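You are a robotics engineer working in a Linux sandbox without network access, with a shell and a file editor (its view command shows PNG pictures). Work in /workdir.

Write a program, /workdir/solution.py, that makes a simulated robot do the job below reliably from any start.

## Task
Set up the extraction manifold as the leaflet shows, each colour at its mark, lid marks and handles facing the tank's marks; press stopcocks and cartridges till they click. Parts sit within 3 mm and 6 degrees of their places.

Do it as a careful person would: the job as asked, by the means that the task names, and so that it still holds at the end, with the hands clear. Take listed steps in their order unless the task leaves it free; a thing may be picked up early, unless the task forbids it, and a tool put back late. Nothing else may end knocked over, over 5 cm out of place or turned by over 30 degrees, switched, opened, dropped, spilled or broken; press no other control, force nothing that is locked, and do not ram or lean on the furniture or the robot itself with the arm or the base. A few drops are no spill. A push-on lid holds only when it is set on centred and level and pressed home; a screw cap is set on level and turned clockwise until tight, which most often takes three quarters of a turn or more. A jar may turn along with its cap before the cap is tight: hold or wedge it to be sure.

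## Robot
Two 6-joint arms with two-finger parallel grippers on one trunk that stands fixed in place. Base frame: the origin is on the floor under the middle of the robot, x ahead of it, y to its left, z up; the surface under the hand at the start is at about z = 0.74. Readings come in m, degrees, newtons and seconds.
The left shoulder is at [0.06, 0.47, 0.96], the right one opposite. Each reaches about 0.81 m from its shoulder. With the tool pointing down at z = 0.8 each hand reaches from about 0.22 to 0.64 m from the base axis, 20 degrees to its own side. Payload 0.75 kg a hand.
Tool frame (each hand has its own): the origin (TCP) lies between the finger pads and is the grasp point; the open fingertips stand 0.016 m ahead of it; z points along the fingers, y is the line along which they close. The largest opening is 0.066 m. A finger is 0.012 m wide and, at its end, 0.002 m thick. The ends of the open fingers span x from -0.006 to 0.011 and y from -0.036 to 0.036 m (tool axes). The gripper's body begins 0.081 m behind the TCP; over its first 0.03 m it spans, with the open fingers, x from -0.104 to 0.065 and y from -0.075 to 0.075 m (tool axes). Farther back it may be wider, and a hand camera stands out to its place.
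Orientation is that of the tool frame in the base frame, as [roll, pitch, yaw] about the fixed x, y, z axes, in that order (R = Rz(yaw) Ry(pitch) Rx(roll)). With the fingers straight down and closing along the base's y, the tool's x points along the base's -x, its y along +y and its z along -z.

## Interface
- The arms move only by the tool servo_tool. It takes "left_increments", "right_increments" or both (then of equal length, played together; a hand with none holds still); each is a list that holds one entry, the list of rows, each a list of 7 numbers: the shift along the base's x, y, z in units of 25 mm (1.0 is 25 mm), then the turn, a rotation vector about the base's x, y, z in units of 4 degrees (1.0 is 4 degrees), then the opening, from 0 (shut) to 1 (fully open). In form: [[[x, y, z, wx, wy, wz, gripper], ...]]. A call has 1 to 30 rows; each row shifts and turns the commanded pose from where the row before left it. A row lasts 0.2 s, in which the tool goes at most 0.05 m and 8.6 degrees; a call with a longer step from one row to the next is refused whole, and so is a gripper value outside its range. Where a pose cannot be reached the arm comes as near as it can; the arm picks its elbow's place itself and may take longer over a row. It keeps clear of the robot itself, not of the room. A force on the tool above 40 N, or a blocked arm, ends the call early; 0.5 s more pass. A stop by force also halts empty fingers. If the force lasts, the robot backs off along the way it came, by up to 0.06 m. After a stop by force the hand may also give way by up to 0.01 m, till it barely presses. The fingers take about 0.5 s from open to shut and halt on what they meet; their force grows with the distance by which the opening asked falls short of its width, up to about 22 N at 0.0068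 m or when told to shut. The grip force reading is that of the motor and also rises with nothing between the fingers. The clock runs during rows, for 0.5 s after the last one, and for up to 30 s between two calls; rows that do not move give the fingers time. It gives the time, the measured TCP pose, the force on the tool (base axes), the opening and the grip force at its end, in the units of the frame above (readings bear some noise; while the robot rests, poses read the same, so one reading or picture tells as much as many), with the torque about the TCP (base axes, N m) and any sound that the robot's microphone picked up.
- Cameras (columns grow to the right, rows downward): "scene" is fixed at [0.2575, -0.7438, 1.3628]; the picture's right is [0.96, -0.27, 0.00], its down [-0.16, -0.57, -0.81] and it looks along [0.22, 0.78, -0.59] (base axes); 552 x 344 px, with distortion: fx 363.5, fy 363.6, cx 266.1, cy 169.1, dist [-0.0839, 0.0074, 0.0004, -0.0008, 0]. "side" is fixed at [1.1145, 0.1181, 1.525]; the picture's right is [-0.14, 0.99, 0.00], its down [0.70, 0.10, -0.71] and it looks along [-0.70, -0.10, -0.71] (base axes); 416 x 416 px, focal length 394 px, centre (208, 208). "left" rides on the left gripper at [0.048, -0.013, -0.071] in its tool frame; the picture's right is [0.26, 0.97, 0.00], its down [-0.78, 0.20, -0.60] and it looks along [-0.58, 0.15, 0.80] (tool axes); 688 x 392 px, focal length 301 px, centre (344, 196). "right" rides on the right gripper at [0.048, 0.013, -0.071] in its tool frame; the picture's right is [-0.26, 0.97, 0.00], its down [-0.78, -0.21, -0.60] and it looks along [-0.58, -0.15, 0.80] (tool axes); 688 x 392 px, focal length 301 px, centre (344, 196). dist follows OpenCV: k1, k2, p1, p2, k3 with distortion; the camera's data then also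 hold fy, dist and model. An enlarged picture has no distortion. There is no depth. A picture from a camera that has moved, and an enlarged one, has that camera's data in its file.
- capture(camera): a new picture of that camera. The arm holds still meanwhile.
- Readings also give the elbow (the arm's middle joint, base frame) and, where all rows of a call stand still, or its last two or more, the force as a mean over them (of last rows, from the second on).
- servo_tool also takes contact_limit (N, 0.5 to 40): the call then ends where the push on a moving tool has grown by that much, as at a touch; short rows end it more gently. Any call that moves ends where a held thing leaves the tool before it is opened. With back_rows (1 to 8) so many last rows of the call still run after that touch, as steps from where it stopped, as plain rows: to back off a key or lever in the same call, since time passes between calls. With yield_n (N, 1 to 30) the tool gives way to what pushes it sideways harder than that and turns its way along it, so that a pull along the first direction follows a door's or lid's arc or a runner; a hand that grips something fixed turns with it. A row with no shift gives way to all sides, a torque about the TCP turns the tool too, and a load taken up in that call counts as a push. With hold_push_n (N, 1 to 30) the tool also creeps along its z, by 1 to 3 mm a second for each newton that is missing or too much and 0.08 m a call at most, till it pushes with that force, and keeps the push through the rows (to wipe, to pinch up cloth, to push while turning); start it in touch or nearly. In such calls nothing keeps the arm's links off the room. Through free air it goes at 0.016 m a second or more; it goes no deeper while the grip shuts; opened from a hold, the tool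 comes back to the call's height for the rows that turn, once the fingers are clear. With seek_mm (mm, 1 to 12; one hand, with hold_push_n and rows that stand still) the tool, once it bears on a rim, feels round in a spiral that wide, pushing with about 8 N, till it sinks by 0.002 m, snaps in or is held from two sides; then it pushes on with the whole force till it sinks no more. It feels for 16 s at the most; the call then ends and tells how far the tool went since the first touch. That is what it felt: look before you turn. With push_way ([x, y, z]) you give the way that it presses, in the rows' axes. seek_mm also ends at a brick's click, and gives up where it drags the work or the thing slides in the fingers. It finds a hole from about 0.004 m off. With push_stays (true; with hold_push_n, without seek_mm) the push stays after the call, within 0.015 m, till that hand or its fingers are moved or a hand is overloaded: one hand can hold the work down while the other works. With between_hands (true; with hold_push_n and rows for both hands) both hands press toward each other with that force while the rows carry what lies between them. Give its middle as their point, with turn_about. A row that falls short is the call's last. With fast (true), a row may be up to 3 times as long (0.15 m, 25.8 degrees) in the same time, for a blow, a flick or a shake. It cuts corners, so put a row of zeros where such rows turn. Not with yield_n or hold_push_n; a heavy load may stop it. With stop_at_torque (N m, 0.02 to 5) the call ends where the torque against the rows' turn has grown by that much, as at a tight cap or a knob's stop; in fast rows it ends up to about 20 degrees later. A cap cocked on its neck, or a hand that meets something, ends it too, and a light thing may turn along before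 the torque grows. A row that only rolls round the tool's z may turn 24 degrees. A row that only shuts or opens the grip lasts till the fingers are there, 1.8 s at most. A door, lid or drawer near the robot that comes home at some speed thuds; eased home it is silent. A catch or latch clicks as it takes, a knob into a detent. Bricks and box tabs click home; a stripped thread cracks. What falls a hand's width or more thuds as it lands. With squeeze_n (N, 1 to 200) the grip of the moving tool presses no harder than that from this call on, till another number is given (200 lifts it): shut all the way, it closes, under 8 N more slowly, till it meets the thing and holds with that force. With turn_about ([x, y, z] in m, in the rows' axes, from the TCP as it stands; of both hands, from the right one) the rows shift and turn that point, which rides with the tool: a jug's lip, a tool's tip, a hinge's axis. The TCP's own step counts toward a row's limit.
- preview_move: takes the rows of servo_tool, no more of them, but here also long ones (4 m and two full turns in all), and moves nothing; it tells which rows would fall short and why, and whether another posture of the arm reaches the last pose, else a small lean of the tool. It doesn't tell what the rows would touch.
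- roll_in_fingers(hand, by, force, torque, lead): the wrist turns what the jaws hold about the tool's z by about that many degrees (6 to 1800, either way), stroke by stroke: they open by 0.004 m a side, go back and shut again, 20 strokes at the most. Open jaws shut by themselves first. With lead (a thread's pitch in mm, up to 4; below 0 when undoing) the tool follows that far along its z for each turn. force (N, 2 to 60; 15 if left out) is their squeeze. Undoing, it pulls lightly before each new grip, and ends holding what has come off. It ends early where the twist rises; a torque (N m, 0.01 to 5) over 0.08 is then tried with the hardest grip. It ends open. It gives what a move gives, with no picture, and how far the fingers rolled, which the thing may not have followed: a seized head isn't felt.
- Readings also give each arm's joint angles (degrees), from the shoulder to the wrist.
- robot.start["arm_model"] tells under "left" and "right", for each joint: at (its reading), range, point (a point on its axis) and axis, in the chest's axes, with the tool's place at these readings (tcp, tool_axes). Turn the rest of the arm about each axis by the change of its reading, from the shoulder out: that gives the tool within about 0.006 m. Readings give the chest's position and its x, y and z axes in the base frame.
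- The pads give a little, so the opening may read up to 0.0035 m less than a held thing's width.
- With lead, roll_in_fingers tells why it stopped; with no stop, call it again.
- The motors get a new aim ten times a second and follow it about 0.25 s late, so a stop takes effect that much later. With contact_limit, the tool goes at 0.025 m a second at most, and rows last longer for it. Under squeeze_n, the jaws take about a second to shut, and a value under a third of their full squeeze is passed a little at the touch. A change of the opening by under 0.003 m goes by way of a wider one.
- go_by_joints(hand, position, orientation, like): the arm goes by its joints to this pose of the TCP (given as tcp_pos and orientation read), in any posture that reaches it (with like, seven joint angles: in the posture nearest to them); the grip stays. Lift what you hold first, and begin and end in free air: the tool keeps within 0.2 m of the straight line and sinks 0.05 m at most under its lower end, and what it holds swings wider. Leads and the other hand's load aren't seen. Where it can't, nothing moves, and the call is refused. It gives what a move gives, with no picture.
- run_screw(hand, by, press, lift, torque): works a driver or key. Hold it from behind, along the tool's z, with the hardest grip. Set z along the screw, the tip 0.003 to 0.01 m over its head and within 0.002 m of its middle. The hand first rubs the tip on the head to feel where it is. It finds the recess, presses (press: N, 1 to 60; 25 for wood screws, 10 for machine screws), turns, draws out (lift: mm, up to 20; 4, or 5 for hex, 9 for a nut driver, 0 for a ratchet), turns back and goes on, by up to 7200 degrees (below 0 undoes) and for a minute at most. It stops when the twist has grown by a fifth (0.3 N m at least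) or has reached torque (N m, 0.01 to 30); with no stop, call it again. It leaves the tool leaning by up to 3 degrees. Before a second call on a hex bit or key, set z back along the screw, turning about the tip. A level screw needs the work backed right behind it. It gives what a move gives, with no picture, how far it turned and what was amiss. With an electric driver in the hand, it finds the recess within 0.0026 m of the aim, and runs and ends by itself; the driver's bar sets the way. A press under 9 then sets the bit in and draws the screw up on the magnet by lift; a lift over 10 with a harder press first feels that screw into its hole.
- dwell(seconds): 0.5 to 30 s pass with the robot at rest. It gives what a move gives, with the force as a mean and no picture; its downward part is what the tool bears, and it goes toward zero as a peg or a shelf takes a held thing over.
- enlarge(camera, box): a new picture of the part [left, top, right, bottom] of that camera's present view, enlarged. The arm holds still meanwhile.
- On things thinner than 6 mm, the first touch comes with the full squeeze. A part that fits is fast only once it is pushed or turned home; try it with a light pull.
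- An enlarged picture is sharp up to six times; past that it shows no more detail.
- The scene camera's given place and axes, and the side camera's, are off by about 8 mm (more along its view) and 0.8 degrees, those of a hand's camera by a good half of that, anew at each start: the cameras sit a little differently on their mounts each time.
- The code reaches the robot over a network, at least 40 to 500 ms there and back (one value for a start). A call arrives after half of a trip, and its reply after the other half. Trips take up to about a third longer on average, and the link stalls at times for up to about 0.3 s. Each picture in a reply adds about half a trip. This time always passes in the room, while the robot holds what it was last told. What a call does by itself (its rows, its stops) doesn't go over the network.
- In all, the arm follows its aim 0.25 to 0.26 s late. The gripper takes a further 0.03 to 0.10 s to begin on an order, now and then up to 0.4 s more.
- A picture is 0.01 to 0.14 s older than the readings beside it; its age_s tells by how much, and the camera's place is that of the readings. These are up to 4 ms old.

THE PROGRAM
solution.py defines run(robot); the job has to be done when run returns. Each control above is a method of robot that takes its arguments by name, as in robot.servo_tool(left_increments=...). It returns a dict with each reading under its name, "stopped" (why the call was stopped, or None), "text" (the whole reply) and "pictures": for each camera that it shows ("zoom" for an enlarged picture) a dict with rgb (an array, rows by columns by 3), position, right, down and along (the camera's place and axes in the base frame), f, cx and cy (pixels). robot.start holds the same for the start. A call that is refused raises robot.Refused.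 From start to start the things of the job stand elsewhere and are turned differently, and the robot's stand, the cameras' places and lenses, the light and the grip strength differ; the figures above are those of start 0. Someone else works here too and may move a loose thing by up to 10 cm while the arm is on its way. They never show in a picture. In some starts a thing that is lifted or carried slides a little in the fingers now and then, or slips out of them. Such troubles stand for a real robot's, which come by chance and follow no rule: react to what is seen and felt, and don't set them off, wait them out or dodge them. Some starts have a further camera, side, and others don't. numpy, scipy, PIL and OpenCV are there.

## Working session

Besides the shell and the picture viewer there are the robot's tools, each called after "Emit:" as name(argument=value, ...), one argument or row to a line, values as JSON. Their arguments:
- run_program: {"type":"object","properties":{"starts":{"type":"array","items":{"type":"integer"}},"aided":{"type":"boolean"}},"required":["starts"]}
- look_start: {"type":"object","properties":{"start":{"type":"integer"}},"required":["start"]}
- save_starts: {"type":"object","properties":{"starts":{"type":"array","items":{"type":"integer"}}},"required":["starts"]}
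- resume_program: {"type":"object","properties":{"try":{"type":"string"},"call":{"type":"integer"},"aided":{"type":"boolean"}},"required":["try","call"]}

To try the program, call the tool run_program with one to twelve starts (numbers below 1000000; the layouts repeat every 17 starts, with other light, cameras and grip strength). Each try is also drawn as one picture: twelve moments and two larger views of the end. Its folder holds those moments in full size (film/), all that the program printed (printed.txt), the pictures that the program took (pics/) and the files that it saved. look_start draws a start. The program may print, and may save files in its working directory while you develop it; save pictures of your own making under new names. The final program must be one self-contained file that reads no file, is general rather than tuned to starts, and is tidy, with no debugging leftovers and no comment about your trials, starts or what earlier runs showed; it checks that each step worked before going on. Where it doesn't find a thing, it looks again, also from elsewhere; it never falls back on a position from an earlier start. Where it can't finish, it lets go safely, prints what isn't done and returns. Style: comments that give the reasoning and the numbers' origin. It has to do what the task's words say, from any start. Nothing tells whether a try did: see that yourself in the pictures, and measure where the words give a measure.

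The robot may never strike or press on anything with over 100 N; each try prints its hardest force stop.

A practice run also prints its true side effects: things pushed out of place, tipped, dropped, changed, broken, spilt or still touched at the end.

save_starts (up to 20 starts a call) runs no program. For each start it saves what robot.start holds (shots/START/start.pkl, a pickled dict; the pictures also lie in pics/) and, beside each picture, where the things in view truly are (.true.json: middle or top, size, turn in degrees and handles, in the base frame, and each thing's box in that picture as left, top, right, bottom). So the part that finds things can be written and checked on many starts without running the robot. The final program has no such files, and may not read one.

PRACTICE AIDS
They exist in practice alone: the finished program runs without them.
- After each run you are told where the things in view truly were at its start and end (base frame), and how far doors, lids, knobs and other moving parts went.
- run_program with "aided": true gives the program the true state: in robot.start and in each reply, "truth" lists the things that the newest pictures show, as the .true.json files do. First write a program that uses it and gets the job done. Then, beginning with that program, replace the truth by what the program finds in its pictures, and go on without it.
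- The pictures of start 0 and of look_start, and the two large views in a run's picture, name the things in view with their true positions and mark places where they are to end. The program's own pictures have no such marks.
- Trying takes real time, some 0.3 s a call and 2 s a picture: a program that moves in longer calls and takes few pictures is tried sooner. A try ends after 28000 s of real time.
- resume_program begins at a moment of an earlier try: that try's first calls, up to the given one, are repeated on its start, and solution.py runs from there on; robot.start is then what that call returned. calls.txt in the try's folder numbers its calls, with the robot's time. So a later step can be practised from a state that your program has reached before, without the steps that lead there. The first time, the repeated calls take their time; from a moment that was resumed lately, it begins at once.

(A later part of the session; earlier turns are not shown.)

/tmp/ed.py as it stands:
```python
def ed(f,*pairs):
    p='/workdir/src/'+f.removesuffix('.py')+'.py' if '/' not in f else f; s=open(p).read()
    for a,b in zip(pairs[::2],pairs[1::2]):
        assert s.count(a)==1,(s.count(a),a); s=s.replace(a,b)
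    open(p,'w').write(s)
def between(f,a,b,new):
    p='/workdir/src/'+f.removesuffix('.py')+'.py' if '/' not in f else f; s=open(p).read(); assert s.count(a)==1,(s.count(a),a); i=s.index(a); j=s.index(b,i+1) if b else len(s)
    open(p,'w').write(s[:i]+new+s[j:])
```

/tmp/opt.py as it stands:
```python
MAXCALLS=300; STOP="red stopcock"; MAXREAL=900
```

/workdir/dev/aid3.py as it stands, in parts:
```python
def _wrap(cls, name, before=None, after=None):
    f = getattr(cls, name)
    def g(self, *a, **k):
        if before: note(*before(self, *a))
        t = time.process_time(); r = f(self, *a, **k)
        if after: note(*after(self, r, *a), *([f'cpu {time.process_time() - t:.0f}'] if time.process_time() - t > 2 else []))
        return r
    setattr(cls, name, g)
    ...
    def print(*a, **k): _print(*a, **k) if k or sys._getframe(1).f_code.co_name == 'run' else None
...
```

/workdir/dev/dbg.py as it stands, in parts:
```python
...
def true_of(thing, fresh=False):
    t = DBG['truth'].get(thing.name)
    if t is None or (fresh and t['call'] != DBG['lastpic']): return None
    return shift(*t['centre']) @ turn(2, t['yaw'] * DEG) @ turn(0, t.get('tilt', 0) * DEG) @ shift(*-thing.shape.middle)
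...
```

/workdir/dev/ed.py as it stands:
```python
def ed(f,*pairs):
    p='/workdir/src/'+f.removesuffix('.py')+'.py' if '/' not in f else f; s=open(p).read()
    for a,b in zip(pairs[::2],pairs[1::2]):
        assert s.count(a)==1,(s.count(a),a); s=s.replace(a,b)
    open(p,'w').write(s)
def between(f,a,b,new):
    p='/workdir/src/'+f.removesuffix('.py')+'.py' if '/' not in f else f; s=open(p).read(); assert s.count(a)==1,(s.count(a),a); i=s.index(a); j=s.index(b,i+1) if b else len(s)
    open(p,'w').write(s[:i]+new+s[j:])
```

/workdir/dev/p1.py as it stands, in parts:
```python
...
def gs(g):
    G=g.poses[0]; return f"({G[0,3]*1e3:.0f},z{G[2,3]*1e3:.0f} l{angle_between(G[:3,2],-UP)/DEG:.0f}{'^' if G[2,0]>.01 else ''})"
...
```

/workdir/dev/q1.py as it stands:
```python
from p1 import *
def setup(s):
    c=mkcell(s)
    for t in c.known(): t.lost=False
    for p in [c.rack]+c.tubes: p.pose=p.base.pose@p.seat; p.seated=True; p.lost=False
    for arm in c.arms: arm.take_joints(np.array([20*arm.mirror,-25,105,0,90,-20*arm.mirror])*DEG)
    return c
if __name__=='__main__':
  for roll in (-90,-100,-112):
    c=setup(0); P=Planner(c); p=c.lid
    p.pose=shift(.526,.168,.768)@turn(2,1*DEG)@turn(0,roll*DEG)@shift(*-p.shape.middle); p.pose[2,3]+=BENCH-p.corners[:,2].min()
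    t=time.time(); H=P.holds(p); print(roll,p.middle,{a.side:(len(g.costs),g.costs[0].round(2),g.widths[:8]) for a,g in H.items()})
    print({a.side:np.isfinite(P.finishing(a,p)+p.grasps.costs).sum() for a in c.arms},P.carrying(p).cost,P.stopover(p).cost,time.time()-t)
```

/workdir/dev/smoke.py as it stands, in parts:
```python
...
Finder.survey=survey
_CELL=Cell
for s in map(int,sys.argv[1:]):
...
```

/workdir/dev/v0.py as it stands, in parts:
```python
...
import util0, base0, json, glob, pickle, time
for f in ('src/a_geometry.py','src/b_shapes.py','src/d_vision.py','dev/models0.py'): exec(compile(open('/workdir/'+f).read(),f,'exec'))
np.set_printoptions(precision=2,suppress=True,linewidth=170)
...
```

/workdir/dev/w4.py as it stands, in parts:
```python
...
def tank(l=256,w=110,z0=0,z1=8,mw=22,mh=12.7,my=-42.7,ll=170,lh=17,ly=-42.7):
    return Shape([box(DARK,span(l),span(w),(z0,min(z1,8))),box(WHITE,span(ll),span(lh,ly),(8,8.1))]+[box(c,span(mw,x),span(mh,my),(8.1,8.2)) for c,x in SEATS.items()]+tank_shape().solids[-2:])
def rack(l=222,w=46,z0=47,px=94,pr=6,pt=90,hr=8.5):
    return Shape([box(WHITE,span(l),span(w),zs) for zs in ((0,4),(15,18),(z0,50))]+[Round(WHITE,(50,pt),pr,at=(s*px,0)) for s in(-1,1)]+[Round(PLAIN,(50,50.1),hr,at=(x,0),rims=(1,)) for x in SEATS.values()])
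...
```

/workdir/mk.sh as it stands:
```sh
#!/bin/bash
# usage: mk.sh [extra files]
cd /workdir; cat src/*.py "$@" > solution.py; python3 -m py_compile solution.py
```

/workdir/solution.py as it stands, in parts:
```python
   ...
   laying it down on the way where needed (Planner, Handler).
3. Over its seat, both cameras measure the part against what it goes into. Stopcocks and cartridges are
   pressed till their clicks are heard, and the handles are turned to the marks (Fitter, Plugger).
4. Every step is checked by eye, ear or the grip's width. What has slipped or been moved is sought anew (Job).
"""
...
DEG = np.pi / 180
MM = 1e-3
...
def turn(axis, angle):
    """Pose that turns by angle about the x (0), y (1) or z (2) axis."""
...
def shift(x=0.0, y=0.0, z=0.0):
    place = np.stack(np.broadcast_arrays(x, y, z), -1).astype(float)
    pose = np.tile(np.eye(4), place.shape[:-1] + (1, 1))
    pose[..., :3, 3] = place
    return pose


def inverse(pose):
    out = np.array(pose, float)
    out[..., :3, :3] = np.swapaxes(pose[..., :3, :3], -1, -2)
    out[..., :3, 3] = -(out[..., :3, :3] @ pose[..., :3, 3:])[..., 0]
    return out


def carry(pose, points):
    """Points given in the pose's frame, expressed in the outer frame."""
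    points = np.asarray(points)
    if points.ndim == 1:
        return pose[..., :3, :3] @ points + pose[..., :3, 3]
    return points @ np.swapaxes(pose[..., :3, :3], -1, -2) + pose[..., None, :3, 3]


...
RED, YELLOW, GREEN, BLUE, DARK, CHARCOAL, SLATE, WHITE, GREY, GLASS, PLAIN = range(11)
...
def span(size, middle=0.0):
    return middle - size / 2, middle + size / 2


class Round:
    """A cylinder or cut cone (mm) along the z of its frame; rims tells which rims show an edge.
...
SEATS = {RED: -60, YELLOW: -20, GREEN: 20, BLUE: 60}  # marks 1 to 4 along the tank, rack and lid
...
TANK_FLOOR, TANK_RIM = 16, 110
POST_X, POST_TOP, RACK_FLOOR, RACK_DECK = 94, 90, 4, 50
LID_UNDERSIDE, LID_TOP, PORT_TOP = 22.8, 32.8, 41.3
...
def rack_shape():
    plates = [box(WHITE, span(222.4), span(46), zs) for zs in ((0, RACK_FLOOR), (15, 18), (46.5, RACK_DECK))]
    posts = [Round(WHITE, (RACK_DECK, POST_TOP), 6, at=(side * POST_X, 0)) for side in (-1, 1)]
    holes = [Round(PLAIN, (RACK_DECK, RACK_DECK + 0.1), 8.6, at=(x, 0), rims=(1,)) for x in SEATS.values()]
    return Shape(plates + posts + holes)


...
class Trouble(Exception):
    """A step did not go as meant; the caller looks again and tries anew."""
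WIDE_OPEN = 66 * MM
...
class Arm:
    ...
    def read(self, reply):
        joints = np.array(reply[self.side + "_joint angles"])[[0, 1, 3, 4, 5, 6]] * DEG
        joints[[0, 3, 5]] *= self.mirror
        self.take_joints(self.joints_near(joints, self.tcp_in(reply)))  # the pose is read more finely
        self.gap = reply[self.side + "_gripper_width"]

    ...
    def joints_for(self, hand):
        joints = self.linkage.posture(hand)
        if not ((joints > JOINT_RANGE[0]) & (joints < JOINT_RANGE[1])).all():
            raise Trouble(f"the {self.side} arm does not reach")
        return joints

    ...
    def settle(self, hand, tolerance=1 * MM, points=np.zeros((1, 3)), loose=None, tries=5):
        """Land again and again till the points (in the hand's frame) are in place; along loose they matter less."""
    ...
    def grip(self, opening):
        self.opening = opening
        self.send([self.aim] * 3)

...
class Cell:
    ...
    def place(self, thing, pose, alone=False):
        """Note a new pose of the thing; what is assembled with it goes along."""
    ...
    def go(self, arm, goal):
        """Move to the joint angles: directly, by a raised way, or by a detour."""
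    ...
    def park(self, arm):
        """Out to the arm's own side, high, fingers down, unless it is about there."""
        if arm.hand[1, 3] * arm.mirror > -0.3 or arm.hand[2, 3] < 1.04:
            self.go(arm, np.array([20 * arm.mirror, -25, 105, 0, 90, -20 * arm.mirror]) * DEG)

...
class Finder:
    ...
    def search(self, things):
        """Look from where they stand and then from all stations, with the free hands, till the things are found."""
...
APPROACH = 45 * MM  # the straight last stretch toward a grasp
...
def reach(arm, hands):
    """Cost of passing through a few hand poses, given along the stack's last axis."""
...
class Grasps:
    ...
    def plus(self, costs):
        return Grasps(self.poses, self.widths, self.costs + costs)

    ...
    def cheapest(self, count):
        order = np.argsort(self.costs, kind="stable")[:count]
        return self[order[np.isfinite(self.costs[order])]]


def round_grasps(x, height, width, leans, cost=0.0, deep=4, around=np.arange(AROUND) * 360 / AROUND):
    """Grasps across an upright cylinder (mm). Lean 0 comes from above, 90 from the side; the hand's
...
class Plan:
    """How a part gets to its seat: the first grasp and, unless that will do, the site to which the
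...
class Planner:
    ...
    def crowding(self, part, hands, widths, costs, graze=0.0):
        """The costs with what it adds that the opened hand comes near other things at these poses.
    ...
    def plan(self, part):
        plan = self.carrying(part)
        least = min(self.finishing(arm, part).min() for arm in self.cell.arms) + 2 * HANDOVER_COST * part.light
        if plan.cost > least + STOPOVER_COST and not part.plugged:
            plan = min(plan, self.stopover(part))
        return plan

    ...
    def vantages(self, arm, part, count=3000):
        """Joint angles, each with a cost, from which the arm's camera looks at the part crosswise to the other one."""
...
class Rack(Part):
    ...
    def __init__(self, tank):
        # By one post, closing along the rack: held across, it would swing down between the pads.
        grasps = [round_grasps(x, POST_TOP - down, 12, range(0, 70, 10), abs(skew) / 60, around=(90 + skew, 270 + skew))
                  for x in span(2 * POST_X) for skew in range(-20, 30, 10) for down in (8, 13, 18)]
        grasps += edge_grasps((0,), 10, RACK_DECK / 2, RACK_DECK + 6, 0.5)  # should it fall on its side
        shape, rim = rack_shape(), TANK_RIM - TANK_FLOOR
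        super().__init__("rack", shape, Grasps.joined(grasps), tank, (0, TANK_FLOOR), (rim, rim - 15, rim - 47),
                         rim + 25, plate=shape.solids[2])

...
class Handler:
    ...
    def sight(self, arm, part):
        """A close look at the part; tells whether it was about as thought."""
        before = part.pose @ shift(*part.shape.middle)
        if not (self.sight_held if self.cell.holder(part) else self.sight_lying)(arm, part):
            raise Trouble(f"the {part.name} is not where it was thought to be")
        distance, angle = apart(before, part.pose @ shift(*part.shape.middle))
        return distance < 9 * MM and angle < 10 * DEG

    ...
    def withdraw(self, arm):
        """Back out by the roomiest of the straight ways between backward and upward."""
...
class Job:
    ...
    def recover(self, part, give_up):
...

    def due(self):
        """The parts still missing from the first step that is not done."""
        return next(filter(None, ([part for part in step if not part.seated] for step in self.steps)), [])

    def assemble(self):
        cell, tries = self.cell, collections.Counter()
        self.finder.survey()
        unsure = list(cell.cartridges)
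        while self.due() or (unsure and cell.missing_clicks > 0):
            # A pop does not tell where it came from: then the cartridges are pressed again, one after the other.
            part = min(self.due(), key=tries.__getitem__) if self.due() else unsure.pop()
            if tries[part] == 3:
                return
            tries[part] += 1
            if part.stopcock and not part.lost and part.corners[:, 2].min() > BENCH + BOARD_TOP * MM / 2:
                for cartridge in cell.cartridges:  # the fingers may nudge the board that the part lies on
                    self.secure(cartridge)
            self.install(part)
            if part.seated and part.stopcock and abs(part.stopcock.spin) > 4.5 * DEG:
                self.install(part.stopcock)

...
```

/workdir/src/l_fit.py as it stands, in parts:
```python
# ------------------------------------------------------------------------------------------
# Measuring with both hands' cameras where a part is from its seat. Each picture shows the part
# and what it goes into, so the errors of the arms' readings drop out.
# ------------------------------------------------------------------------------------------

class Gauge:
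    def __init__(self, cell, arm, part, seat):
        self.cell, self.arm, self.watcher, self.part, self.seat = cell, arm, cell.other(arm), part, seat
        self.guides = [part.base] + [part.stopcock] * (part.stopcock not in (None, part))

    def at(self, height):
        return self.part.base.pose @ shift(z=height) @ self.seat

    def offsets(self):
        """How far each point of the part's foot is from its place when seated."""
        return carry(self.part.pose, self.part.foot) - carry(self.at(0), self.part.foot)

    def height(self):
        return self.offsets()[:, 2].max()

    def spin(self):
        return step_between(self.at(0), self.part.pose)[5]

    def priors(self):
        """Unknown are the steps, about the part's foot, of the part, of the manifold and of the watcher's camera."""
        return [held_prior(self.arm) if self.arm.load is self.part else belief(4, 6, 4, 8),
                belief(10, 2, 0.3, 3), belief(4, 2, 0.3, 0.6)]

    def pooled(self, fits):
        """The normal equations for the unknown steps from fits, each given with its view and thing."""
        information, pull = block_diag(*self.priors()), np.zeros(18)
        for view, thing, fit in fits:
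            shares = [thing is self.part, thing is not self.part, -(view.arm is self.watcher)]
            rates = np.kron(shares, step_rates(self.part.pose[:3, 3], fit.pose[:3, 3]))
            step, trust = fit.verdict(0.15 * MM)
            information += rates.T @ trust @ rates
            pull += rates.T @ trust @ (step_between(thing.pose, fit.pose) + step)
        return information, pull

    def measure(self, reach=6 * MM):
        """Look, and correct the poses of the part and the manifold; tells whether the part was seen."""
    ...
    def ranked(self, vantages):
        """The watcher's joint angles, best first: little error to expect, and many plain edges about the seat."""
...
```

```bash
cd /workdir/dev; grep -n "def belief" -A5 ../src/*.py | cut -c1-170; grep -n "def span" -A3 ../src/*.py; cat > e_.py <<'E'
from ed import *
p='/workdir/src/l_fit.py'; s=open(p).read().rstrip('\n')
open(p,'w').write(s+'''


# ------------------------------------------------------------------------------------------
# Centring the rack. It has 2 mm of play either way in the tank, and a tube 1 mm in the rack,
# which may add up to more than the 3 mm allowed. The fingers move far more finely than the arm:
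# so the hand stands still round a post, and closes till one finger has pushed it to its place.
# ------------------------------------------------------------------------------------------

class Centrer(Gauge):
    POSTS = np.array([(x, 0, POST_TOP - 4) for x in span(2 * POST_X)]) * MM  # where they are pushed

    def __init__(self, handler, planner):
        cell, self.handler, self.planner = handler.cell, handler, planner
        super().__init__(cell, cell.left, cell.rack, cell.rack.seat)

    def strays(self, xs):
        """How far the points of the deck's middle line at these x (mm) are from their places, in the tank's axes."""
        points = np.array([(x, 0, RACK_DECK) for x in xs]) * MM
        return (carry(inverse(self.at(0)) @ self.part.pose, points) - points) * [1, 1, 0]

    def centred(self):
        """Look from two sides. Of the 2 mm that the holes may be off, 0.7 are kept for the measurement's error."""
        for arm in self.cell.arms:
            self.arm, self.watcher, arm.opening = self.cell.other(arm), arm, WIDE_OPEN
            for joints in self.ranked(itertools.islice(self.planner.vantages(arm, self.part), 60))[:5]:
                with contextlib.suppress(Trouble):
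                    self.cell.go(arm, joints)
                    break
        seen = self.measure(10 * MM)
        middle, spin = self.strays([0])[0].clip(-2 * MM, 2 * MM), np.clip(self.spin(), -1 * DEG, 1 * DEG)
        self.part.pose = self.at(0) @ shift(*middle) @ turn(2, spin)  # flat on the floor, and within its play
        if not seen:
            raise Trouble("the rack is not in sight")
        return np.linalg.norm(self.strays(SEATS.values()), axis=1).max() < 1.3 * MM

    def best_push(self):
        """The plan for the push that helps most. Along the rack it moves both ends, across only its own."""
        ends, plans = self.strays(self.POSTS[:, 0] / MM) / MM, [Plan()]
        for arm, (post, own, other) in itertools.product(self.cell.arms, zip(self.POSTS / MM, ends, ends[::-1])):
            grasps = round_grasps(post[0], post[2], POST_WIDTH + 6, range(0, 60, 10), deep=3)
            pushes = -grasps.poses[:, :3, 1] * (grasps.poses[:, :3, 1] @ own)[:, None]
            gains = np.sum(ends ** 2) - np.sum((own + pushes) ** 2 + (other + pushes * [1, 0, 0]) ** 2, axis=1)
            grasps.poses[:, :3, 3] += 0.4 * pushes * MM  # a little beyond, as the fingers stop at the hand's middle
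            way = (self.at(0) @ grasps.poses)[:, None] @ shift(z=np.array([0, -0.4, -1]) * APPROACH)
            costs = reach(arm, way) + np.where(gains > 0.8, -gains, np.inf)
            grasps = grasps.plus(self.planner.crowding(self.part, way, grasps.widths, costs))
            plans.append(Plan(grasps.costs.min(), arm, grasps.cheapest(1)))
        return min(plans)

    def push(self, arm, grasp):
        cell, pose, opening = self.cell, grasp.poses[0], self.part.opening(grasp.widths[0])
        post = self.POSTS[int(pose[0, 3] > 0)]
        finger = np.sign(self.strays([post[0] / MM])[0] @ pose[:3, 1])
        cell.park(cell.other(arm))
        arm.opening = opening
        cell.go(arm, arm.joints_for(self.at(0) @ pose @ shift(z=-APPROACH)))
        if not self.handler.sight(arm, self.part):
            return
        target = self.at(0) @ pose
        arm.settle(target @ shift(z=-17 * MM), 1.2 * MM, loose=target[:3, 2])
        arm.settle(target, 1.5 * MM, tries=3)
        arm.grip(POST_WIDTH * MM + 2 * max(finger * carry(inverse(arm.hand) @ self.at(0), post)[1], 0))
        arm.grip(opening)
        self.handler.withdraw(arm)


''')
ed('c_models','POST_X, POST_TOP, RACK_FLOOR, RACK_DECK = 94, 90, 4, 50','POST_X, POST_WIDTH, POST_TOP, RACK_FLOOR, RACK_DECK = 94, 12, 90, 4, 50',
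   'posts = [Round(WHITE, (RACK_DECK, POST_TOP), 6, at=(side * POST_X, 0)) for side in (-1, 1)]','posts = [Round(WHITE, (RACK_DECK, POST_TOP), POST_WIDTH / 2, at=(x, 0)) for x in span(2 * POST_X)]')
ed('j_parts','''        grasps = [round_grasps(x, POST_TOP - down, 12, range(0, 70, 10), abs(skew) / 60, around=(90 + skew, 270 + skew))
''','''        grasps = [round_grasps(x, POST_TOP - down, POST_WIDTH, range(0, 70, 10), abs(skew) / 60,
                               around=(90 + skew, 270 + skew))
''')
ed('m_job','''    def due(self):''','''    def centre_rack(self):
        """Putting the tubes in pushes the rack about."""
        centrer = Centrer(self.handler, self.planner)
        for _ in range(4):
            try:
                self.finder.search([self.cell.tank])
                if self.cell.tank.lost or centrer.centred() or not (plan := centrer.best_push()) < Plan():
                    return
                centrer.push(plan.arm, plan.grasp)
            except Trouble as trouble:
                print(f"rack: {trouble}")
                self.recover(self.cell.rack, give_up=True)

    def due(self):''','''            if part.seated and part.stopcock and abs''','''            if part in cell.tubes and all(tube.seated for tube in cell.tubes):
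                self.centre_rack()
            if part.seated and part.stopcock and abs''')
ed('a_geometry','''3. Over its seat, both cameras measure the part against what it goes into. Stopcocks and cartridges are
   pressed till their clicks are heard, and the handles are turned to the marks (Fitter, Plugger).
''','''3. Over its seat, both cameras measure the part against what it goes into. The filled rack is centred in the
   tank; stopcocks and cartridges are pressed till their clicks are heard, and the handles are turned to the
   marks (Fitter, Centrer, Plugger).
''')
E
python3 e_.py; cat >> aid3.py <<'E'
def _tr(s):
    P, B = true_of(s.part), true_of(s.cell.tank)
    if B[:3, 0] @ s.cell.tank.pose[:3, 0] < 0: B = B @ turn(2, np.pi)
    T = np.array([carry(inverse(B), DBG['truth'][t.name]['centre'])[:2] / MM - (SEATS[t.colour] + .9, 0) for t in s.cell.tubes])
    return f"true {(inverse(B) @ P)[:2, 3] / MM - (.9, 0)} tubes x{T[:, 0].mean():.1f} y{T[:, 1]} max {np.linalg.norm(T, axis=1).max():.1f}"
_wrap(Centrer, 'centred', after=lambda s, r: ('CENTRED', r, f"x{s.strays([0])[0, 0] / MM:.1f} y{s.strays([-60, 60])[:, 1] / MM}", _tr(s)))
_wrap(Centrer, 'best_push', after=lambda s, r: ('PUSH', r, r.arm and r.grasp.poses[0][:2, 1]))
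E
cd ..; ./mk.sh; awk 'length>120' solution.py; cd dev; export OPENBLAS_NUM_THREADS=1; cat > q6.py <<'E'
from q1 import *
for s in range(17):
    c=setup(s); P=Planner(c)
    if s==5: c.place(c.tank,shift(.649,.065,.74)@turn(2,-90*DEG))
    C=Centrer(Handler(c,Finder(c)),P); out=[]
    for o in ((2,0),(-2,2),(0,-2)):
        c.rack.pose=C.at(0)@shift(o[0]*MM,o[1]*MM); p=C.best_push(); out.append(f"{p.cost:.1f}"+(p.arm.side[0]+gs(p.grasp)+str(p.grasp.poses[0][:2,1].round(1)) if p.arm else ''))
    print(s,*out)
E
sed 's/^_CELL=Cell/_ce=Centrer.centred\ndef ce(s):\n    r=_ce(s); s.n=getattr(s,"n",0)+1; s.part.pose=s.at(0)@shift(.002,-.001); return s.n>1\nCentrer.centred=ce\n_CELL=Cell/' smoke.py > smoke2.py
(timeout 200 python3 q6.py > /tmp/o1 2>&1 & timeout 200 python3 smoke2.py 10 > /tmp/o2 2>&1; wait); cat /tmp/o1 /tmp/o2
```

```text
../src/d_vision.py:226:def belief(across, height, lean, spin):
../src/d_vision.py-227-    """Inverse covariance of a pose known to so many mm across and in height, and degrees of lean and spin."""
../src/d_vision.py-228-    return np.diag(np.array([across * MM, across * MM, height * MM, lean * DEG, lean * DEG, spin * DEG]) ** -2.0)
../src/d_vision.py-229-
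../src/d_vision.py-230-
../src/d_vision.py-231-def refine(view, shape, pose, prior, reach=3 * MM, expected=None):
../src/b_shapes.py:50:def span(size, middle=0.0):
../src/b_shapes.py-51-    return middle - size / 2, middle + size / 2
../src/b_shapes.py-52-
../src/b_shapes.py-53-
0 -7.0l(94,z83 l30)[1.  0.3] -11.5l(-94,z83 l10^)[-0.7  0.7] -3.9l(-94,z83 l0)[0. 1.]
1 -6.9r(94,z83 l30)[-1.   0.3] -11.1l(-93,z83 l0)[-0.7  0.7] -4.0l(-94,z83 l0)[0. 1.]
2 -7.1r(93,z83 l0)[-1.  0.] -10.9r(96,z83 l20)[-0.7  0.7] -3.9r(94,z83 l0)[-0. -1.]
3 -6.9r(94,z83 l30)[-1.   0.3] -9.7r(96,z83 l30)[-0.9  0.5] -3.5r(93,z83 l20)[-0. -1.]
4 -7.0l(94,z83 l30)[1.  0.3] -11.5l(-94,z83 l10^)[-0.7  0.7] -3.9l(-95,z83 l10^)[0. 1.]
5 -5.2l(-95,z83 l30^)[1.  0.3] -3.4l(-94,z83 l30)[-1.  -0.3] inf
6 -7.0r(94,z83 l30)[-1.   0.3] -11.6l(-94,z83 l10^)[-0.7  0.7] -4.0l(-94,z83 l0)[0. 1.]
7 -7.1r(93,z83 l0)[-1.  0.] -11.1l(-93,z83 l0)[-0.7  0.7] -4.0l(-94,z83 l0)[0. 1.]
8 -7.1r(93,z83 l0)[-1.  0.] -11.6r(-94,z83 l10^)[-0.7  0.7] -3.9l(-93,z83 l10)[0. 1.]
9 -6.5r(94,z83 l30)[-1.   0.3] -11.1l(-93,z83 l0)[-0.7  0.7] -3.9l(-93,z83 l10)[0. 1.]
10 -7.1r(93,z83 l0)[-1.  0.] -11.6l(-94,z83 l10^)[-0.7  0.7] -4.0l(-94,z83 l0)[0. 1.]
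11 -6.1l(-95,z83 l30^)[1.  0.3] -10.2l(-93,z83 l10)[-0.7  0.7] -3.7l(-93,z83 l20)[0. 1.]
12 -7.1l(93,z83 l0)[ 1. -0.] -11.2r(-94,z83 l20)[ 0.7 -0.7] -4.0l(94,z83 l0)[-0. -1.]
13 -7.1l(93,z83 l0)[-1.  0.] -10.8l(96,z83 l20)[-0.7  0.7] -4.0l(94,z83 l0)[-0. -1.]
14 -6.9r(94,z83 l30)[-1.   0.3] -9.7r(96,z83 l30)[-0.9  0.5] -3.5l(-93,z83 l20)[0. 1.]
15 -6.1r(-95,z83 l30^)[-1.   0.3] -11.1r(-94,z83 l20)[ 0.7 -0.7] -3.9r(-93,z83 l10)[0. 1.]
16 -7.1r(93,z83 l0)[-1.  0.] -11.6l(-94,z83 l10^)[-0.7  0.7] -4.0r(94,z83 l0)[-0. -1.]
rr1.3 rr0.3 rt0.0 rt-1.0 yt0.0 yt-1.0 gt0.0 gt-1.0 bt0.3 bt-0.7 ll0.5 ll-0.6 rs1.9 rs1.8 rs-1.0 ys3.4 ys3.4 ys-0.2 gs0.3 gs-0.8 bs2.0 bs1.8 bs-0.9 rc1.0 rc-0.5 rs1.4 rs-1.0 yc0.3 yc-0.8 gc0.3 gc-0.7 bc1.5 bc0.3 The manifold is set up.
10 [235, 170] 66
```

```bash
cd /workdir; echo 'MAXCALLS=600; STOP="red stopcock"; MAXREAL=2100' > /tmp/opt.py; ./mk.sh dev/dbg.py dev/aid3.py /tmp/opt.py; python3 -c "
import ast; ast.parse(open('solution.py').read())"; grep -n "Plan.__repr__\|__repr__" dev/dbg.py | cut -c1-200
```

```text
11:Plan.__repr__ = lambda p: f"{p.cost:.1f}" + (p.arm.side[0].upper() + _gs(p.grasp) + (_gs(p.next_grasp) if p.next_grasp else '') if p.arm else '')
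```

Emit:
run_program(
  starts=[122,124,125,128,129,131,133,134],
  aided=true,
)

```text
start 122: the program ran to its end; ended at 688 s after 349 calls; force stops 0; side effects: none; picture: runs/031_start122/film.png
truly, at the start (base frame, m): glass manifold tank middle [0.57, -0.05, 0.795], turned -90.0 degrees; white tube rack middle [0.449, 0.02, 0.789], turned -79.0 degrees; manifold lid middle [0.607, 0.25, 0.768], turned -90.0 degrees; red collection tube middle [0.45, 0.224, 0.789], turned -90.0 degrees; yellow collection tube middle [0.45, 0.328, 0.789], turned -90.0 degrees; green collection tube middle [0.45, 0.172, 0.789], turned -90.0 degrees; blue collection tube middle [0.45, 0.276, 0.789], turned -90.0 degrees; red stopcock middle [0.52, -0.48, 0.75], turned -11.0 degrees; red extraction cartridge middle [0.69, -0.156, 0.749], turned -166.0 degrees; yellow stopcock middle [0.568, -0.507, 0.75], turned -51.0 degrees; yellow extraction cartridge middle [0.407, -0.305, 0.749], turned -133.0 degrees; green stopcock middle [0.639, -0.453, 0.75], turned -90.0 degrees; green extraction cartridge middle [0.606, -0.249, 0.756], turned 27.0 degrees; blue stopcock middle [0.628, -0.388, 0.747], turned 138.0 degrees; blue extraction cartridge middle [0.426, -0.438, 0.749], turned -169.0 degrees; manifold cartridge board middle [0.525, -0.36, 0.759], turned -90.0 degrees
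truly, at the end (base frame, m): glass manifold tank middle [0.57, -0.05, 0.795], turned -90.0 degrees; white tube rack middle [0.57, -0.033, 0.801], turned -90.0 degrees; manifold lid middle [0.57, -0.035, 0.848], turned -90.0 degrees; red stopcock middle [0.52, -0.48, 0.75], turned -11.0 degrees; red extraction cartridge middle [0.69, -0.156, 0.749], turned -166.0 degrees; yellow stopcock middle [0.568, -0.507, 0.75], turned -51.0 degrees; yellow extraction cartridge middle [0.407, -0.305, 0.749], turned -133.0 degrees; green stopcock middle [0.639, -0.453, 0.75], turned -90.0 degrees; green extraction cartridge middle [0.606, -0.249, 0.756], turned 27.0 degrees; blue stopcock middle [0.628, -0.388, 0.747], turned 138.0 degrees; blue extraction cartridge middle [0.426, -0.438, 0.749], turned -169.0 degrees; extraction manifold leaflet middle [0.836, -0.058, 0.873], turned -86.0 degrees; manifold tube board middle [0.525, 0.25, 0.756], turned -90.0 degrees; manifold cartridge board middle [0.525, -0.36, 0.759], turned -90.0 degrees
seated 6 missing 0 349 144 1245 128 343

start 124: the program ran to its end; ended at 646 s after 307 calls; force stops 0; side effects: none; picture: runs/031_start124/film.png
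truly, at the start (base frame, m): glass manifold tank middle [0.586, 0.041, 0.795], turned -97.0 degrees; white tube rack middle [0.525, 0.35, 0.793], turned -90.0 degrees; manifold lid middle [0.607, 0.35, 0.768], turned -90.0 degrees; red collection tube middle [0.45, 0.324, 0.789], turned -90.0 degrees; yellow collection tube middle [0.45, 0.428, 0.789], turned -90.0 degrees; green collection tube middle [0.45, 0.272, 0.789], turned -90.0 degrees; blue collection tube middle [0.45, 0.376, 0.789], turned -90.0 degrees; red stopcock middle [0.624, -0.385, 0.75], turned -129.0 degrees; red extraction cartridge middle [0.644, -0.29, 0.749], turned 96.0 degrees; yellow stopcock middle [0.621, -0.223, 0.751], turned -59.0 degrees; yellow extraction cartridge middle [0.628, -0.143, 0.749], turned 43.0 degrees; green stopcock middle [0.408, -0.043, 0.75], turned -161.0 degrees; green extraction cartridge middle [0.631, -0.329, 0.752], turned -118.0 degrees; blue stopcock middle [0.364, -0.328, 0.75], turned -39.0 degrees; blue extraction cartridge middle [0.455, -0.104, 0.749], turned -64.0 degrees; manifold cartridge board middle [0.521, -0.258, 0.759], turned -90.0 degrees
truly, at the end (base frame, m): glass manifold tank middle [0.586, 0.041, 0.795], turned -97.0 degrees; white tube rack middle [0.589, 0.057, 0.801], turned -97.0 degrees; manifold lid middle [0.588, 0.058, 0.848], turned -97.0 degrees; red stopcock middle [0.624, -0.385, 0.75], turned -129.0 degrees; red extraction cartridge middle [0.644, -0.29, 0.749], turned 96.0 degrees; yellow stopcock middle [0.621, -0.223, 0.751], turned -59.0 degrees; yellow extraction cartridge middle [0.628, -0.143, 0.749], turned 43.0 degrees; green stopcock middle [0.408, -0.043, 0.75], turned -161.0 degrees; green extraction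 cartridge middle [0.631, -0.329, 0.752], turned -118.0 degrees; blue stopcock middle [0.364, -0.328, 0.75], turned -39.0 degrees; blue extraction cartridge middle [0.455, -0.104, 0.749], turned -64.0 degrees; extraction manifold leaflet middle [0.851, 0.037, 0.873], turned -87.0 degrees; manifold cartridge board middle [0.521, -0.258, 0.759], turned -90.0 degrees; manifold tube board middle [0.525, 0.35, 0.756], turned -90.0 degrees
seated 6 missing 0 307 133 1098 109 335

start 125: the program ran to its end; ended at 555 s after 273 calls; force stops 0; side effects: none; picture: runs/031_start125/film.png
truly, at the start (base frame, m): glass manifold tank middle [0.436, 0.009, 0.795], turned -13.0 degrees; white tube rack middle [0.425, 0.3, 0.793], turned -90.0 degrees; manifold lid middle [0.507, 0.3, 0.768], turned -90.0 degrees; red collection tube middle [0.35, 0.274, 0.789], turned -90.0 degrees; yellow collection tube middle [0.35, 0.378, 0.789], turned -90.0 degrees; green collection tube middle [0.35, 0.222, 0.789], turned -90.0 degrees; blue collection tube middle [0.35, 0.326, 0.789], turned -90.0 degrees; red stopcock middle [0.303, -0.198, 0.75], turned 0.0 degrees; red extraction cartridge middle [0.529, -0.335, 0.749], turned -13.0 degrees; yellow stopcock middle [0.296, -0.401, 0.75], turned -113.0 degrees; yellow extraction cartridge middle [0.357, -0.154, 0.749], turned 21.0 degrees; green stopcock middle [0.53, -0.094, 0.75], turned -158.0 degrees; green extraction cartridge middle [0.596, -0.145, 0.749], turned -4.0 degrees; blue stopcock middle [0.546, -0.203, 0.75], turned 110.0 degrees; blue extraction cartridge middle [0.484, -0.458, 0.749], turned -20.0 degrees; manifold tube board middle [0.425, 0.3, 0.756], turned -90.0 degrees
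truly, at the end (base frame, m): glass manifold tank middle [0.436, 0.009, 0.795], turned -13.0 degrees; white tube rack middle [0.421, 0.013, 0.801], turned 167.0 degrees; manifold lid middle [0.421, 0.012, 0.848], turned -13.0 degrees; red collection tube middle [0.362, 0.027, 0.801], turned -153.0 degrees; yellow collection tube middle [0.401, 0.017, 0.801], turned -159.0 degrees; green collection tube middle [0.44, 0.009, 0.801], turned -133.0 degrees; blue collection tube middle [0.479, -0.001, 0.801], turned -134.0 degrees; red stopcock middle [0.303, -0.198, 0.75], turned 0.0 degrees; red extraction cartridge middle [0.529, -0.335, 0.749], turned -13.0 degrees; yellow stopcock middle [0.296, -0.401, 0.75], turned -113.0 degrees; yellow extraction cartridge middle [0.357, -0.154, 0.749], turned 21.0 degrees; green stopcock middle [0.53, -0.094, 0.75], turned -158.0 degrees; green extraction cartridge middle [0.596, -0.145, 0.749], turned -4.0 degrees; blue stopcock middle [0.546, -0.203, 0.75], turned 110.0 degrees; blue extraction cartridge middle [0.484, -0.458, 0.749], turned -20.0 degrees; manifold tube board middle [0.425, 0.3, 0.756], turned -90.0 degrees
seated 6 missing 0 273 124 1037 111 326

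start 128: the program ran to its end; ended at 615 s after 345 calls; force stops 0; side effects: none; picture: runs/031_start128/film.png
truly, at the start (base frame, m): glass manifold tank middle [0.528, 0.039, 0.795], turned -84.0 degrees; white tube rack middle [0.381, 0.076, 0.785], turned 69.0 degrees; manifold lid middle [0.557, 0.35, 0.768], turned -90.0 degrees; red collection tube middle [0.4, 0.324, 0.789], turned -90.0 degrees; yellow collection tube middle [0.4, 0.428, 0.789], turned -90.0 degrees; green collection tube middle [0.4, 0.272, 0.789], turned -90.0 degrees; blue collection tube middle [0.4, 0.376, 0.789], turned -90.0 degrees; red stopcock middle [0.523, -0.138, 0.749], turned -70.0 degrees; red extraction cartridge middle [0.307, -0.146, 0.749], turned 101.0 degrees; yellow stopcock middle [0.482, -0.188, 0.757], turned -29.0 degrees; yellow extraction cartridge middle [0.409, -0.423, 0.749], turned -122.0 degrees; green stopcock middle [0.58, -0.21, 0.75], turned 180.0 degrees; green extraction cartridge middle [0.34, -0.278, 0.749], turned -133.0 degrees; blue stopcock middle [0.361, -0.326, 0.75], turned 139.0 degrees; blue extraction cartridge middle [0.358, -0.128, 0.749], turned 41.0 degrees; manifold tube board middle [0.475, 0.35, 0.756], turned -90.0 degrees
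truly, at the end (base frame, m): glass manifold tank middle [0.528, 0.039, 0.795], turned -84.0 degrees; white tube rack middle [0.525, 0.056, 0.801], turned 97.0 degrees; manifold lid middle [0.527, 0.055, 0.848], turned -83.0 degrees; red stopcock middle [0.523, -0.138, 0.749], turned -70.0 degrees; red extraction cartridge middle [0.307, -0.146, 0.749], turned 101.0 degrees; yellow stopcock middle [0.482, -0.188, 0.757], turned -29.0 degrees; yellow extraction cartridge middle [0.409, -0.423, 0.749], turned -122.0 degrees; green stopcock middle [0.58, -0.21, 0.75], turned 180.0 degrees; green extraction cartridge middle [0.34, -0.278, 0.749], turned -133.0 degrees; blue stopcock middle [0.361, -0.326, 0.75], turned 139.0 degrees; blue extraction cartridge middle [0.358, -0.128, 0.749], turned 41.0 degrees; extraction manifold leaflet middle [0.791, -0.022, 0.873], turned -88.0 degrees; manifold tube board middle [0.475, 0.35, 0.756], turned -90.0 degrees; manifold cartridge board middle [0.475, -0.26, 0.759], turned -90.0 degrees
seated 6 missing 0 345 151 1135 126 331

start 129: the program ran to its end; ended at 573 s after 279 calls; force stops 0; side effects: none; picture: runs/031_start129/film.png
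truly, at the start (base frame, m): glass manifold tank middle [0.361, 0.04, 0.795], turned -68.0 degrees; white tube rack middle [0.375, 0.35, 0.793], turned -90.0 degrees; manifold lid middle [0.457, 0.35, 0.768], turned -90.0 degrees; red collection tube middle [0.3, 0.324, 0.789], turned -90.0 degrees; yellow collection tube middle [0.3, 0.428, 0.789], turned -90.0 degrees; green collection tube middle [0.3, 0.272, 0.789], turned -90.0 degrees; blue collection tube middle [0.3, 0.376, 0.789], turned -90.0 degrees; red stopcock middle [0.52, -0.276, 0.75], turned 3.0 degrees; red extraction cartridge middle [0.303, -0.424, 0.749], turned -123.0 degrees; yellow stopcock middle [0.307, -0.194, 0.757], turned 112.0 degrees; yellow extraction cartridge middle [0.529, -0.399, 0.749], turned 18.0 degrees; green stopcock middle [0.371, -0.36, 0.757], turned 32.0 degrees; green extraction cartridge middle [0.358, -0.406, 0.749], turned 84.0 degrees; blue stopcock middle [0.283, -0.123, 0.747], turned 88.0 degrees; blue extraction cartridge middle [0.495, 0.091, 0.749], turned 9.0 degrees; manifold tube board middle [0.375, 0.35, 0.756], turned -90.0 degrees
truly, at the end (base frame, m): glass manifold tank middle [0.361, 0.04, 0.795], turned -68.0 degrees; white tube rack middle [0.355, 0.054, 0.801], turned -68.0 degrees; manifold lid middle [0.355, 0.054, 0.848], turned -68.0 degrees; red stopcock middle [0.52, -0.276, 0.75], turned 3.0 degrees; red extraction cartridge middle [0.303, -0.424, 0.749], turned -123.0 degrees; yellow stopcock middle [0.307, -0.194, 0.757], turned 112.0 degrees; yellow extraction cartridge middle [0.529, -0.399, 0.749], turned 18.0 degrees; green stopcock middle [0.371, -0.36, 0.757], turned 32.0 degrees; green extraction cartridge middle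 [0.358, -0.406, 0.749], turned 84.0 degrees; blue stopcock middle [0.283, -0.123, 0.747], turned 88.0 degrees; blue extraction cartridge middle [0.495, 0.091, 0.749], turned 9.0 degrees; manifold cartridge board middle [0.375, -0.26, 0.759], turned -90.0 degrees; extraction manifold leaflet middle [0.692, 0.019, 0.873], turned -92.0 degrees; manifold tube board middle [0.375, 0.35, 0.756], turned -90.0 degrees
seated 6 missing 0 279 123 1061 115 327

start 131: the program ran to its end; ended at 735 s after 463 calls; force stops 0; side effects: none; picture: runs/031_start131/film.png
truly, at the start (base frame, m): glass manifold tank middle [0.465, 0.041, 0.795], turned 107.0 degrees; white tube rack middle [0.416, 0.383, 0.793], turned 97.0 degrees; manifold lid middle [0.507, 0.35, 0.768], turned -90.0 degrees; red collection tube middle [0.35, 0.324, 0.789], turned -90.0 degrees; yellow collection tube middle [0.35, 0.428, 0.789], turned -90.0 degrees; green collection tube middle [0.35, 0.272, 0.789], turned -90.0 degrees; blue collection tube middle [0.35, 0.376, 0.789], turned -90.0 degrees; red stopcock middle [0.322, -0.309, 0.747], turned 122.0 degrees; red extraction cartridge middle [0.559, -0.351, 0.749], turned 23.0 degrees; yellow stopcock middle [0.281, 0.064, 0.75], turned -174.0 degrees; yellow extraction cartridge middle [0.383, -0.404, 0.749], turned 55.0 degrees; green stopcock middle [0.427, -0.254, 0.757], turned 31.0 degrees; green extraction cartridge middle [0.34, -0.035, 0.749], turned 77.0 degrees; blue stopcock middle [0.321, -0.209, 0.747], turned 10.0 degrees; blue extraction cartridge middle [0.321, -0.378, 0.749], turned 7.0 degrees; manifold tube board middle [0.425, 0.35, 0.756], turned -90.0 degrees
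truly, at the end (base frame, m): glass manifold tank middle [0.465, 0.041, 0.795], turned 107.0 degrees; white tube rack middle [0.47, 0.025, 0.801], turned 106.0 degrees; manifold lid middle [0.469, 0.026, 0.848], turned 107.0 degrees; red stopcock middle [0.322, -0.309, 0.747], turned 122.0 degrees; red extraction cartridge middle [0.559, -0.351, 0.749], turned 23.0 degrees; yellow stopcock middle [0.281, 0.064, 0.75], turned -174.0 degrees; yellow extraction cartridge middle [0.383, -0.404, 0.749], turned 55.0 degrees; green stopcock middle [0.427, -0.254, 0.757], turned 31.0 degrees; green extraction cartridge middle [0.34, -0.035, 0.749], turned 77.0 degrees; blue stopcock middle [0.321, -0.209, 0.747], turned 10.0 degrees; blue extraction cartridge middle [0.321, -0.378, 0.749], turned 7.0 degrees; extraction manifold leaflet middle [0.742, 0.01, 0.873], turned -87.0 degrees; manifold cartridge board middle [0.425, -0.26, 0.759], turned -90.0 degrees; manifold tube board middle [0.425, 0.35, 0.756], turned -90.0 degrees
seated 6 missing 0 463 236 1336 144 329

start 133: the program ran to its end; ended at 721 s after 387 calls; force stops 0; side effects: none; picture: runs/031_start133/film.png
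truly, at the start (base frame, m): glass manifold tank middle [0.555, -0.031, 0.795], turned -86.0 degrees; white tube rack middle [0.475, 0.3, 0.793], turned -90.0 degrees; manifold lid middle [0.336, 0.034, 0.76], turned 94.0 degrees; red collection tube middle [0.4, 0.274, 0.789], turned -90.0 degrees; yellow collection tube middle [0.4, 0.378, 0.789], turned -90.0 degrees; green collection tube middle [0.4, 0.222, 0.789], turned -90.0 degrees; blue collection tube middle [0.4, 0.326, 0.789], turned -90.0 degrees; red stopcock middle [0.402, -0.25, 0.757], turned -3.0 degrees; red extraction cartridge middle [0.367, -0.15, 0.749], turned 135.0 degrees; yellow stopcock middle [0.453, -0.071, 0.75], turned 76.0 degrees; yellow extraction cartridge middle [0.335, -0.239, 0.749], turned -1.0 degrees; green stopcock middle [0.577, -0.409, 0.75], turned -65.0 degrees; green extraction cartridge middle [0.431, -0.458, 0.749], turned 79.0 degrees; blue stopcock middle [0.388, 0.009, 0.75], turned -129.0 degrees; blue extraction cartridge middle [0.59, -0.343, 0.749], turned 178.0 degrees; manifold tube board middle [0.475, 0.3, 0.756], turned -90.0 degrees
truly, at the end (base frame, m): glass manifold tank middle [0.555, -0.031, 0.795], turned -86.0 degrees; white tube rack middle [0.553, -0.016, 0.801], turned -87.0 degrees; manifold lid middle [0.553, -0.014, 0.848], turned -86.0 degrees; red stopcock middle [0.402, -0.25, 0.757], turned -3.0 degrees; red extraction cartridge middle [0.367, -0.15, 0.749], turned 135.0 degrees; yellow stopcock middle [0.453, -0.071, 0.75], turned 76.0 degrees; yellow extraction cartridge middle [0.335, -0.239, 0.749], turned -1.0 degrees; green stopcock middle [0.577, -0.409, 0.75], turned -65.0 degrees; green extraction cartridge middle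 [0.431, -0.458, 0.749], turned 79.0 degrees; blue stopcock middle [0.388, 0.009, 0.75], turned -129.0 degrees; blue extraction cartridge middle [0.59, -0.343, 0.749], turned 178.0 degrees; extraction manifold leaflet middle [0.796, -0.037, 0.873], turned -93.0 degrees; manifold cartridge board middle [0.475, -0.31, 0.759], turned -90.0 degrees; manifold tube board middle [0.474, 0.3, 0.756], turned -90.0 degrees
seated 6 missing 0 387 179 1267 136 326

start 134: the program ran to its end; ended at 928 s after 461 calls; force stops 0; side effects: none; picture: runs/031_start134/film.png
truly, at the start (base frame, m): glass manifold tank middle [0.573, -0.065, 0.795], turned 88.0 degrees; white tube rack middle [0.467, 0.262, 0.793], turned 87.0 degrees; manifold lid middle [0.557, 0.25, 0.768], turned -90.0 degrees; red collection tube middle [0.4, 0.224, 0.789], turned -90.0 degrees; yellow collection tube middle [0.4, 0.328, 0.789], turned -90.0 degrees; green collection tube middle [0.4, 0.172, 0.789], turned -90.0 degrees; blue collection tube middle [0.4, 0.276, 0.789], turned -90.0 degrees; red stopcock middle [0.571, -0.405, 0.757], turned 58.0 degrees; red extraction cartridge middle [0.455, -0.079, 0.749], turned 88.0 degrees; yellow stopcock middle [0.338, -0.226, 0.75], turned 171.0 degrees; yellow extraction cartridge middle [0.54, -0.456, 0.756], turned -161.0 degrees; green stopcock middle [0.665, -0.356, 0.75], turned 69.0 degrees; green extraction cartridge middle [0.376, -0.29, 0.749], turned -168.0 degrees; blue stopcock middle [0.39, -0.111, 0.75], turned -7.0 degrees; blue extraction cartridge middle [0.467, -0.494, 0.752], turned 136.0 degrees; manifold tube board middle [0.475, 0.25, 0.756], turned -90.0 degrees
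truly, at the end (base frame, m): glass manifold tank middle [0.573, -0.065, 0.795], turned 88.0 degrees; white tube rack middle [0.572, -0.081, 0.801], turned 87.0 degrees; manifold lid middle [0.573, -0.081, 0.848], turned 88.0 degrees; blue collection tube middle [0.574, -0.021, 0.801], turned 150.0 degrees; red stopcock middle [0.571, -0.405, 0.757], turned 58.0 degrees; red extraction cartridge middle [0.455, -0.079, 0.749], turned 88.0 degrees; yellow stopcock middle [0.338, -0.226, 0.75], turned 171.0 degrees; yellow extraction cartridge middle [0.54, -0.456, 0.756], turned -161.0 degrees; green stopcock middle [0.665, -0.356, 0.75], turned 69.0 degrees; green extraction cartridge middle [0.376, -0.29, 0.749], turned -168.0 degrees; blue stopcock middle [0.396, -0.111, 0.75], turned -7.0 degrees; blue extraction cartridge middle [0.37, -0.006, 0.749], turned -94.0 degrees; manifold tube board middle [0.475, 0.25, 0.756], turned -90.0 degrees; manifold cartridge board middle [0.506, -0.357, 0.759], turned -85.0 degrees; extraction manifold leaflet middle [0.77, -0.05, 0.873], turned -90.0 degrees
seated 6 missing 0 461 159 1695 196 324
```

```bash
cd /workdir; for d in runs/031_*; do echo == $d; awk '/RESULT blue tube|CENTRED/{p=1} p' $d/log.txt | grep -E "CENTRED|PUSH|TROUBLE|LOSE|END rack|INSTALL lid|Error" | cut -d' ' -f2- | sed 's/ cpu.*//; s/ tilt.*//' | cut -c1-150; done
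```

```text
== runs/031_start122
c282 CENTRED False x-1.9 y[0.4 -1.1] true [-2. -1.] tubes x-1.8 y[-1. -2. -1. -1.] max 2.3
c282 PUSH -6.2R(94,z83 l10) [-0.5 -0.9]
c299 CENTRED True x-0.7 y[-0.4 0.1] true [-1. 0.] tubes x-1.5 y[-1. -1. 0. 0.] max 2.3
c299 INSTALL lid
c349 END rack truly [-0.1 0. 0.4]
== runs/031_start124
c252 CENTRED False x1.9 y[1.1 0.2] true [1.7 1.3] tubes x1.2 y[2. 0.8 0.6 0.4] max 3.0
c252 PUSH -7.3L(-96,z83 l30) [-0.9 -0.5]
c269 CENTRED True x-0.1 y[0.7 0.1] true [-0.3 1. ] tubes x-0.5 y[1.8 -0.4 0.4 0.3] max 1.8
c269 INSTALL lid
c307 END rack truly [0.6 1. 0.4]
== runs/031_start125
c236 CENTRED True x0.6 y[1. 0.4] true [0.5 0.5] tubes x-0.0 y[0.9 -0.1 0.9 -0.1] max 0.9
c236 INSTALL lid
c273 END rack truly [1.4 0.5 0.4]
== runs/031_start128
c271 CENTRED False x2.0 y[-0.3 -1.4] true [0.7 -1.4] tubes x1.2 y[-1.2 -1.3 -2.6 -1.7] max 3.1
c271 PUSH -8.5R(93,z83 l30) [-1. 0.3]
c274 LOSE rack sight_lying
c274 TROUBLE the rack is not where it was thought to be
c281 CENTRED False x1.9 y[-1.4 -1.4] true [0.7 -1.4] tubes x1.2 y[-1.2 -1.3 -2.6 -1.7] max 3.1
c281 PUSH -6.9R(94,z83 l30) [-1. 0.3]
c284 LOSE rack sight_lying
c284 TROUBLE the rack is not where it was thought to be
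c291 CENTRED False x1.9 y[-1.2 -1.8] true [0.7 -1.4] tubes x1.2 y[-1.2 -1.3 -2.6 -1.7] max 3.1
c291 PUSH -7.6R(93,z83 l30) [-1. 0.3]
c307 CENTRED False x-1.6 y[-0.6 -0.6] true [-2.2 -1.1] tubes x-1.7 y[-0.9 -1. -1.3 -0.4] max 2.5
c307 PUSH -4.8L(-94,z83 l30) [-1. -0.3]
c316 INSTALL lid
c345 END rack truly [-0.3 -1.2 0.4]
== runs/031_start129
c242 CENTRED True x0.1 y[-0.3 -0.6] true [0.7 -0.3] tubes x0.7 y[-0.7 -0.1 -0.9 -0.5] max 1.4
c242 INSTALL lid
c279 END rack truly [1.6 -0.3 0.4]
== runs/031_start131
c391 CENTRED False x0.1 y[1.9 2.1] true [-1.2 2.1] tubes x-1.9 y[2.8 2.2 2.6 1.7] max 3.4
c391 PUSH -4.7L(94,z83 l0) [-0. -1.]
c409 CENTRED False x-1.4 y[0.4 0.8] true [-1.5 1.1] tubes x-1.5 y[2.5 1. 0.4 -0.2] max 2.6
c409 PUSH -3.1L(95,z83 l10^) [0.7 -0.7]
c424 CENTRED True x-0.8 y[1. -0.2] true [-0.8 -0.1] tubes x-1.3 y[2.5 1. 0.4 -0.5] max 2.6
c424 INSTALL lid
c463 END rack truly [0.1 -0.1 0.4]
== runs/031_start133
c306 CENTRED False x1.4 y[1.3 -0.7] true [0.9 0. ] tubes x1.4 y[1.3 0.4 -1.4 -2.2] max 2.9
c306 PUSH -4.2R(94,z83 l30) [-0.9 0.5]
c320 CENTRED False x1.0 y[1.2 -0.8] true [0.9 0. ] tubes x0.7 y[1.3 0.4 -0.3 -2.1] max 2.3
c320 PUSH -3.0L(-93,z83 l20) [0. 1.]
c335 CENTRED True x0.2 y[0. -0.8] true [0.9 -0.9] tubes x0.6 y[0.3 -0.6 -1.3 -2.1] max 2.3
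c335 INSTALL lid
c387 END rack truly [1.8 -0.9 0.4]
== runs/031_start134
c311 CENTRED True x0.4 y[0.8 -0.8] true [-0.1 0.4] tubes x0.2 y[1.4 1.7 0.1 0.5] max 1.7
c311 INSTALL lid
c383 TROUBLE the right arm does not reach
c457 TROUBLE None
c461 END rack truly [0.8 0.4 0.4]
```

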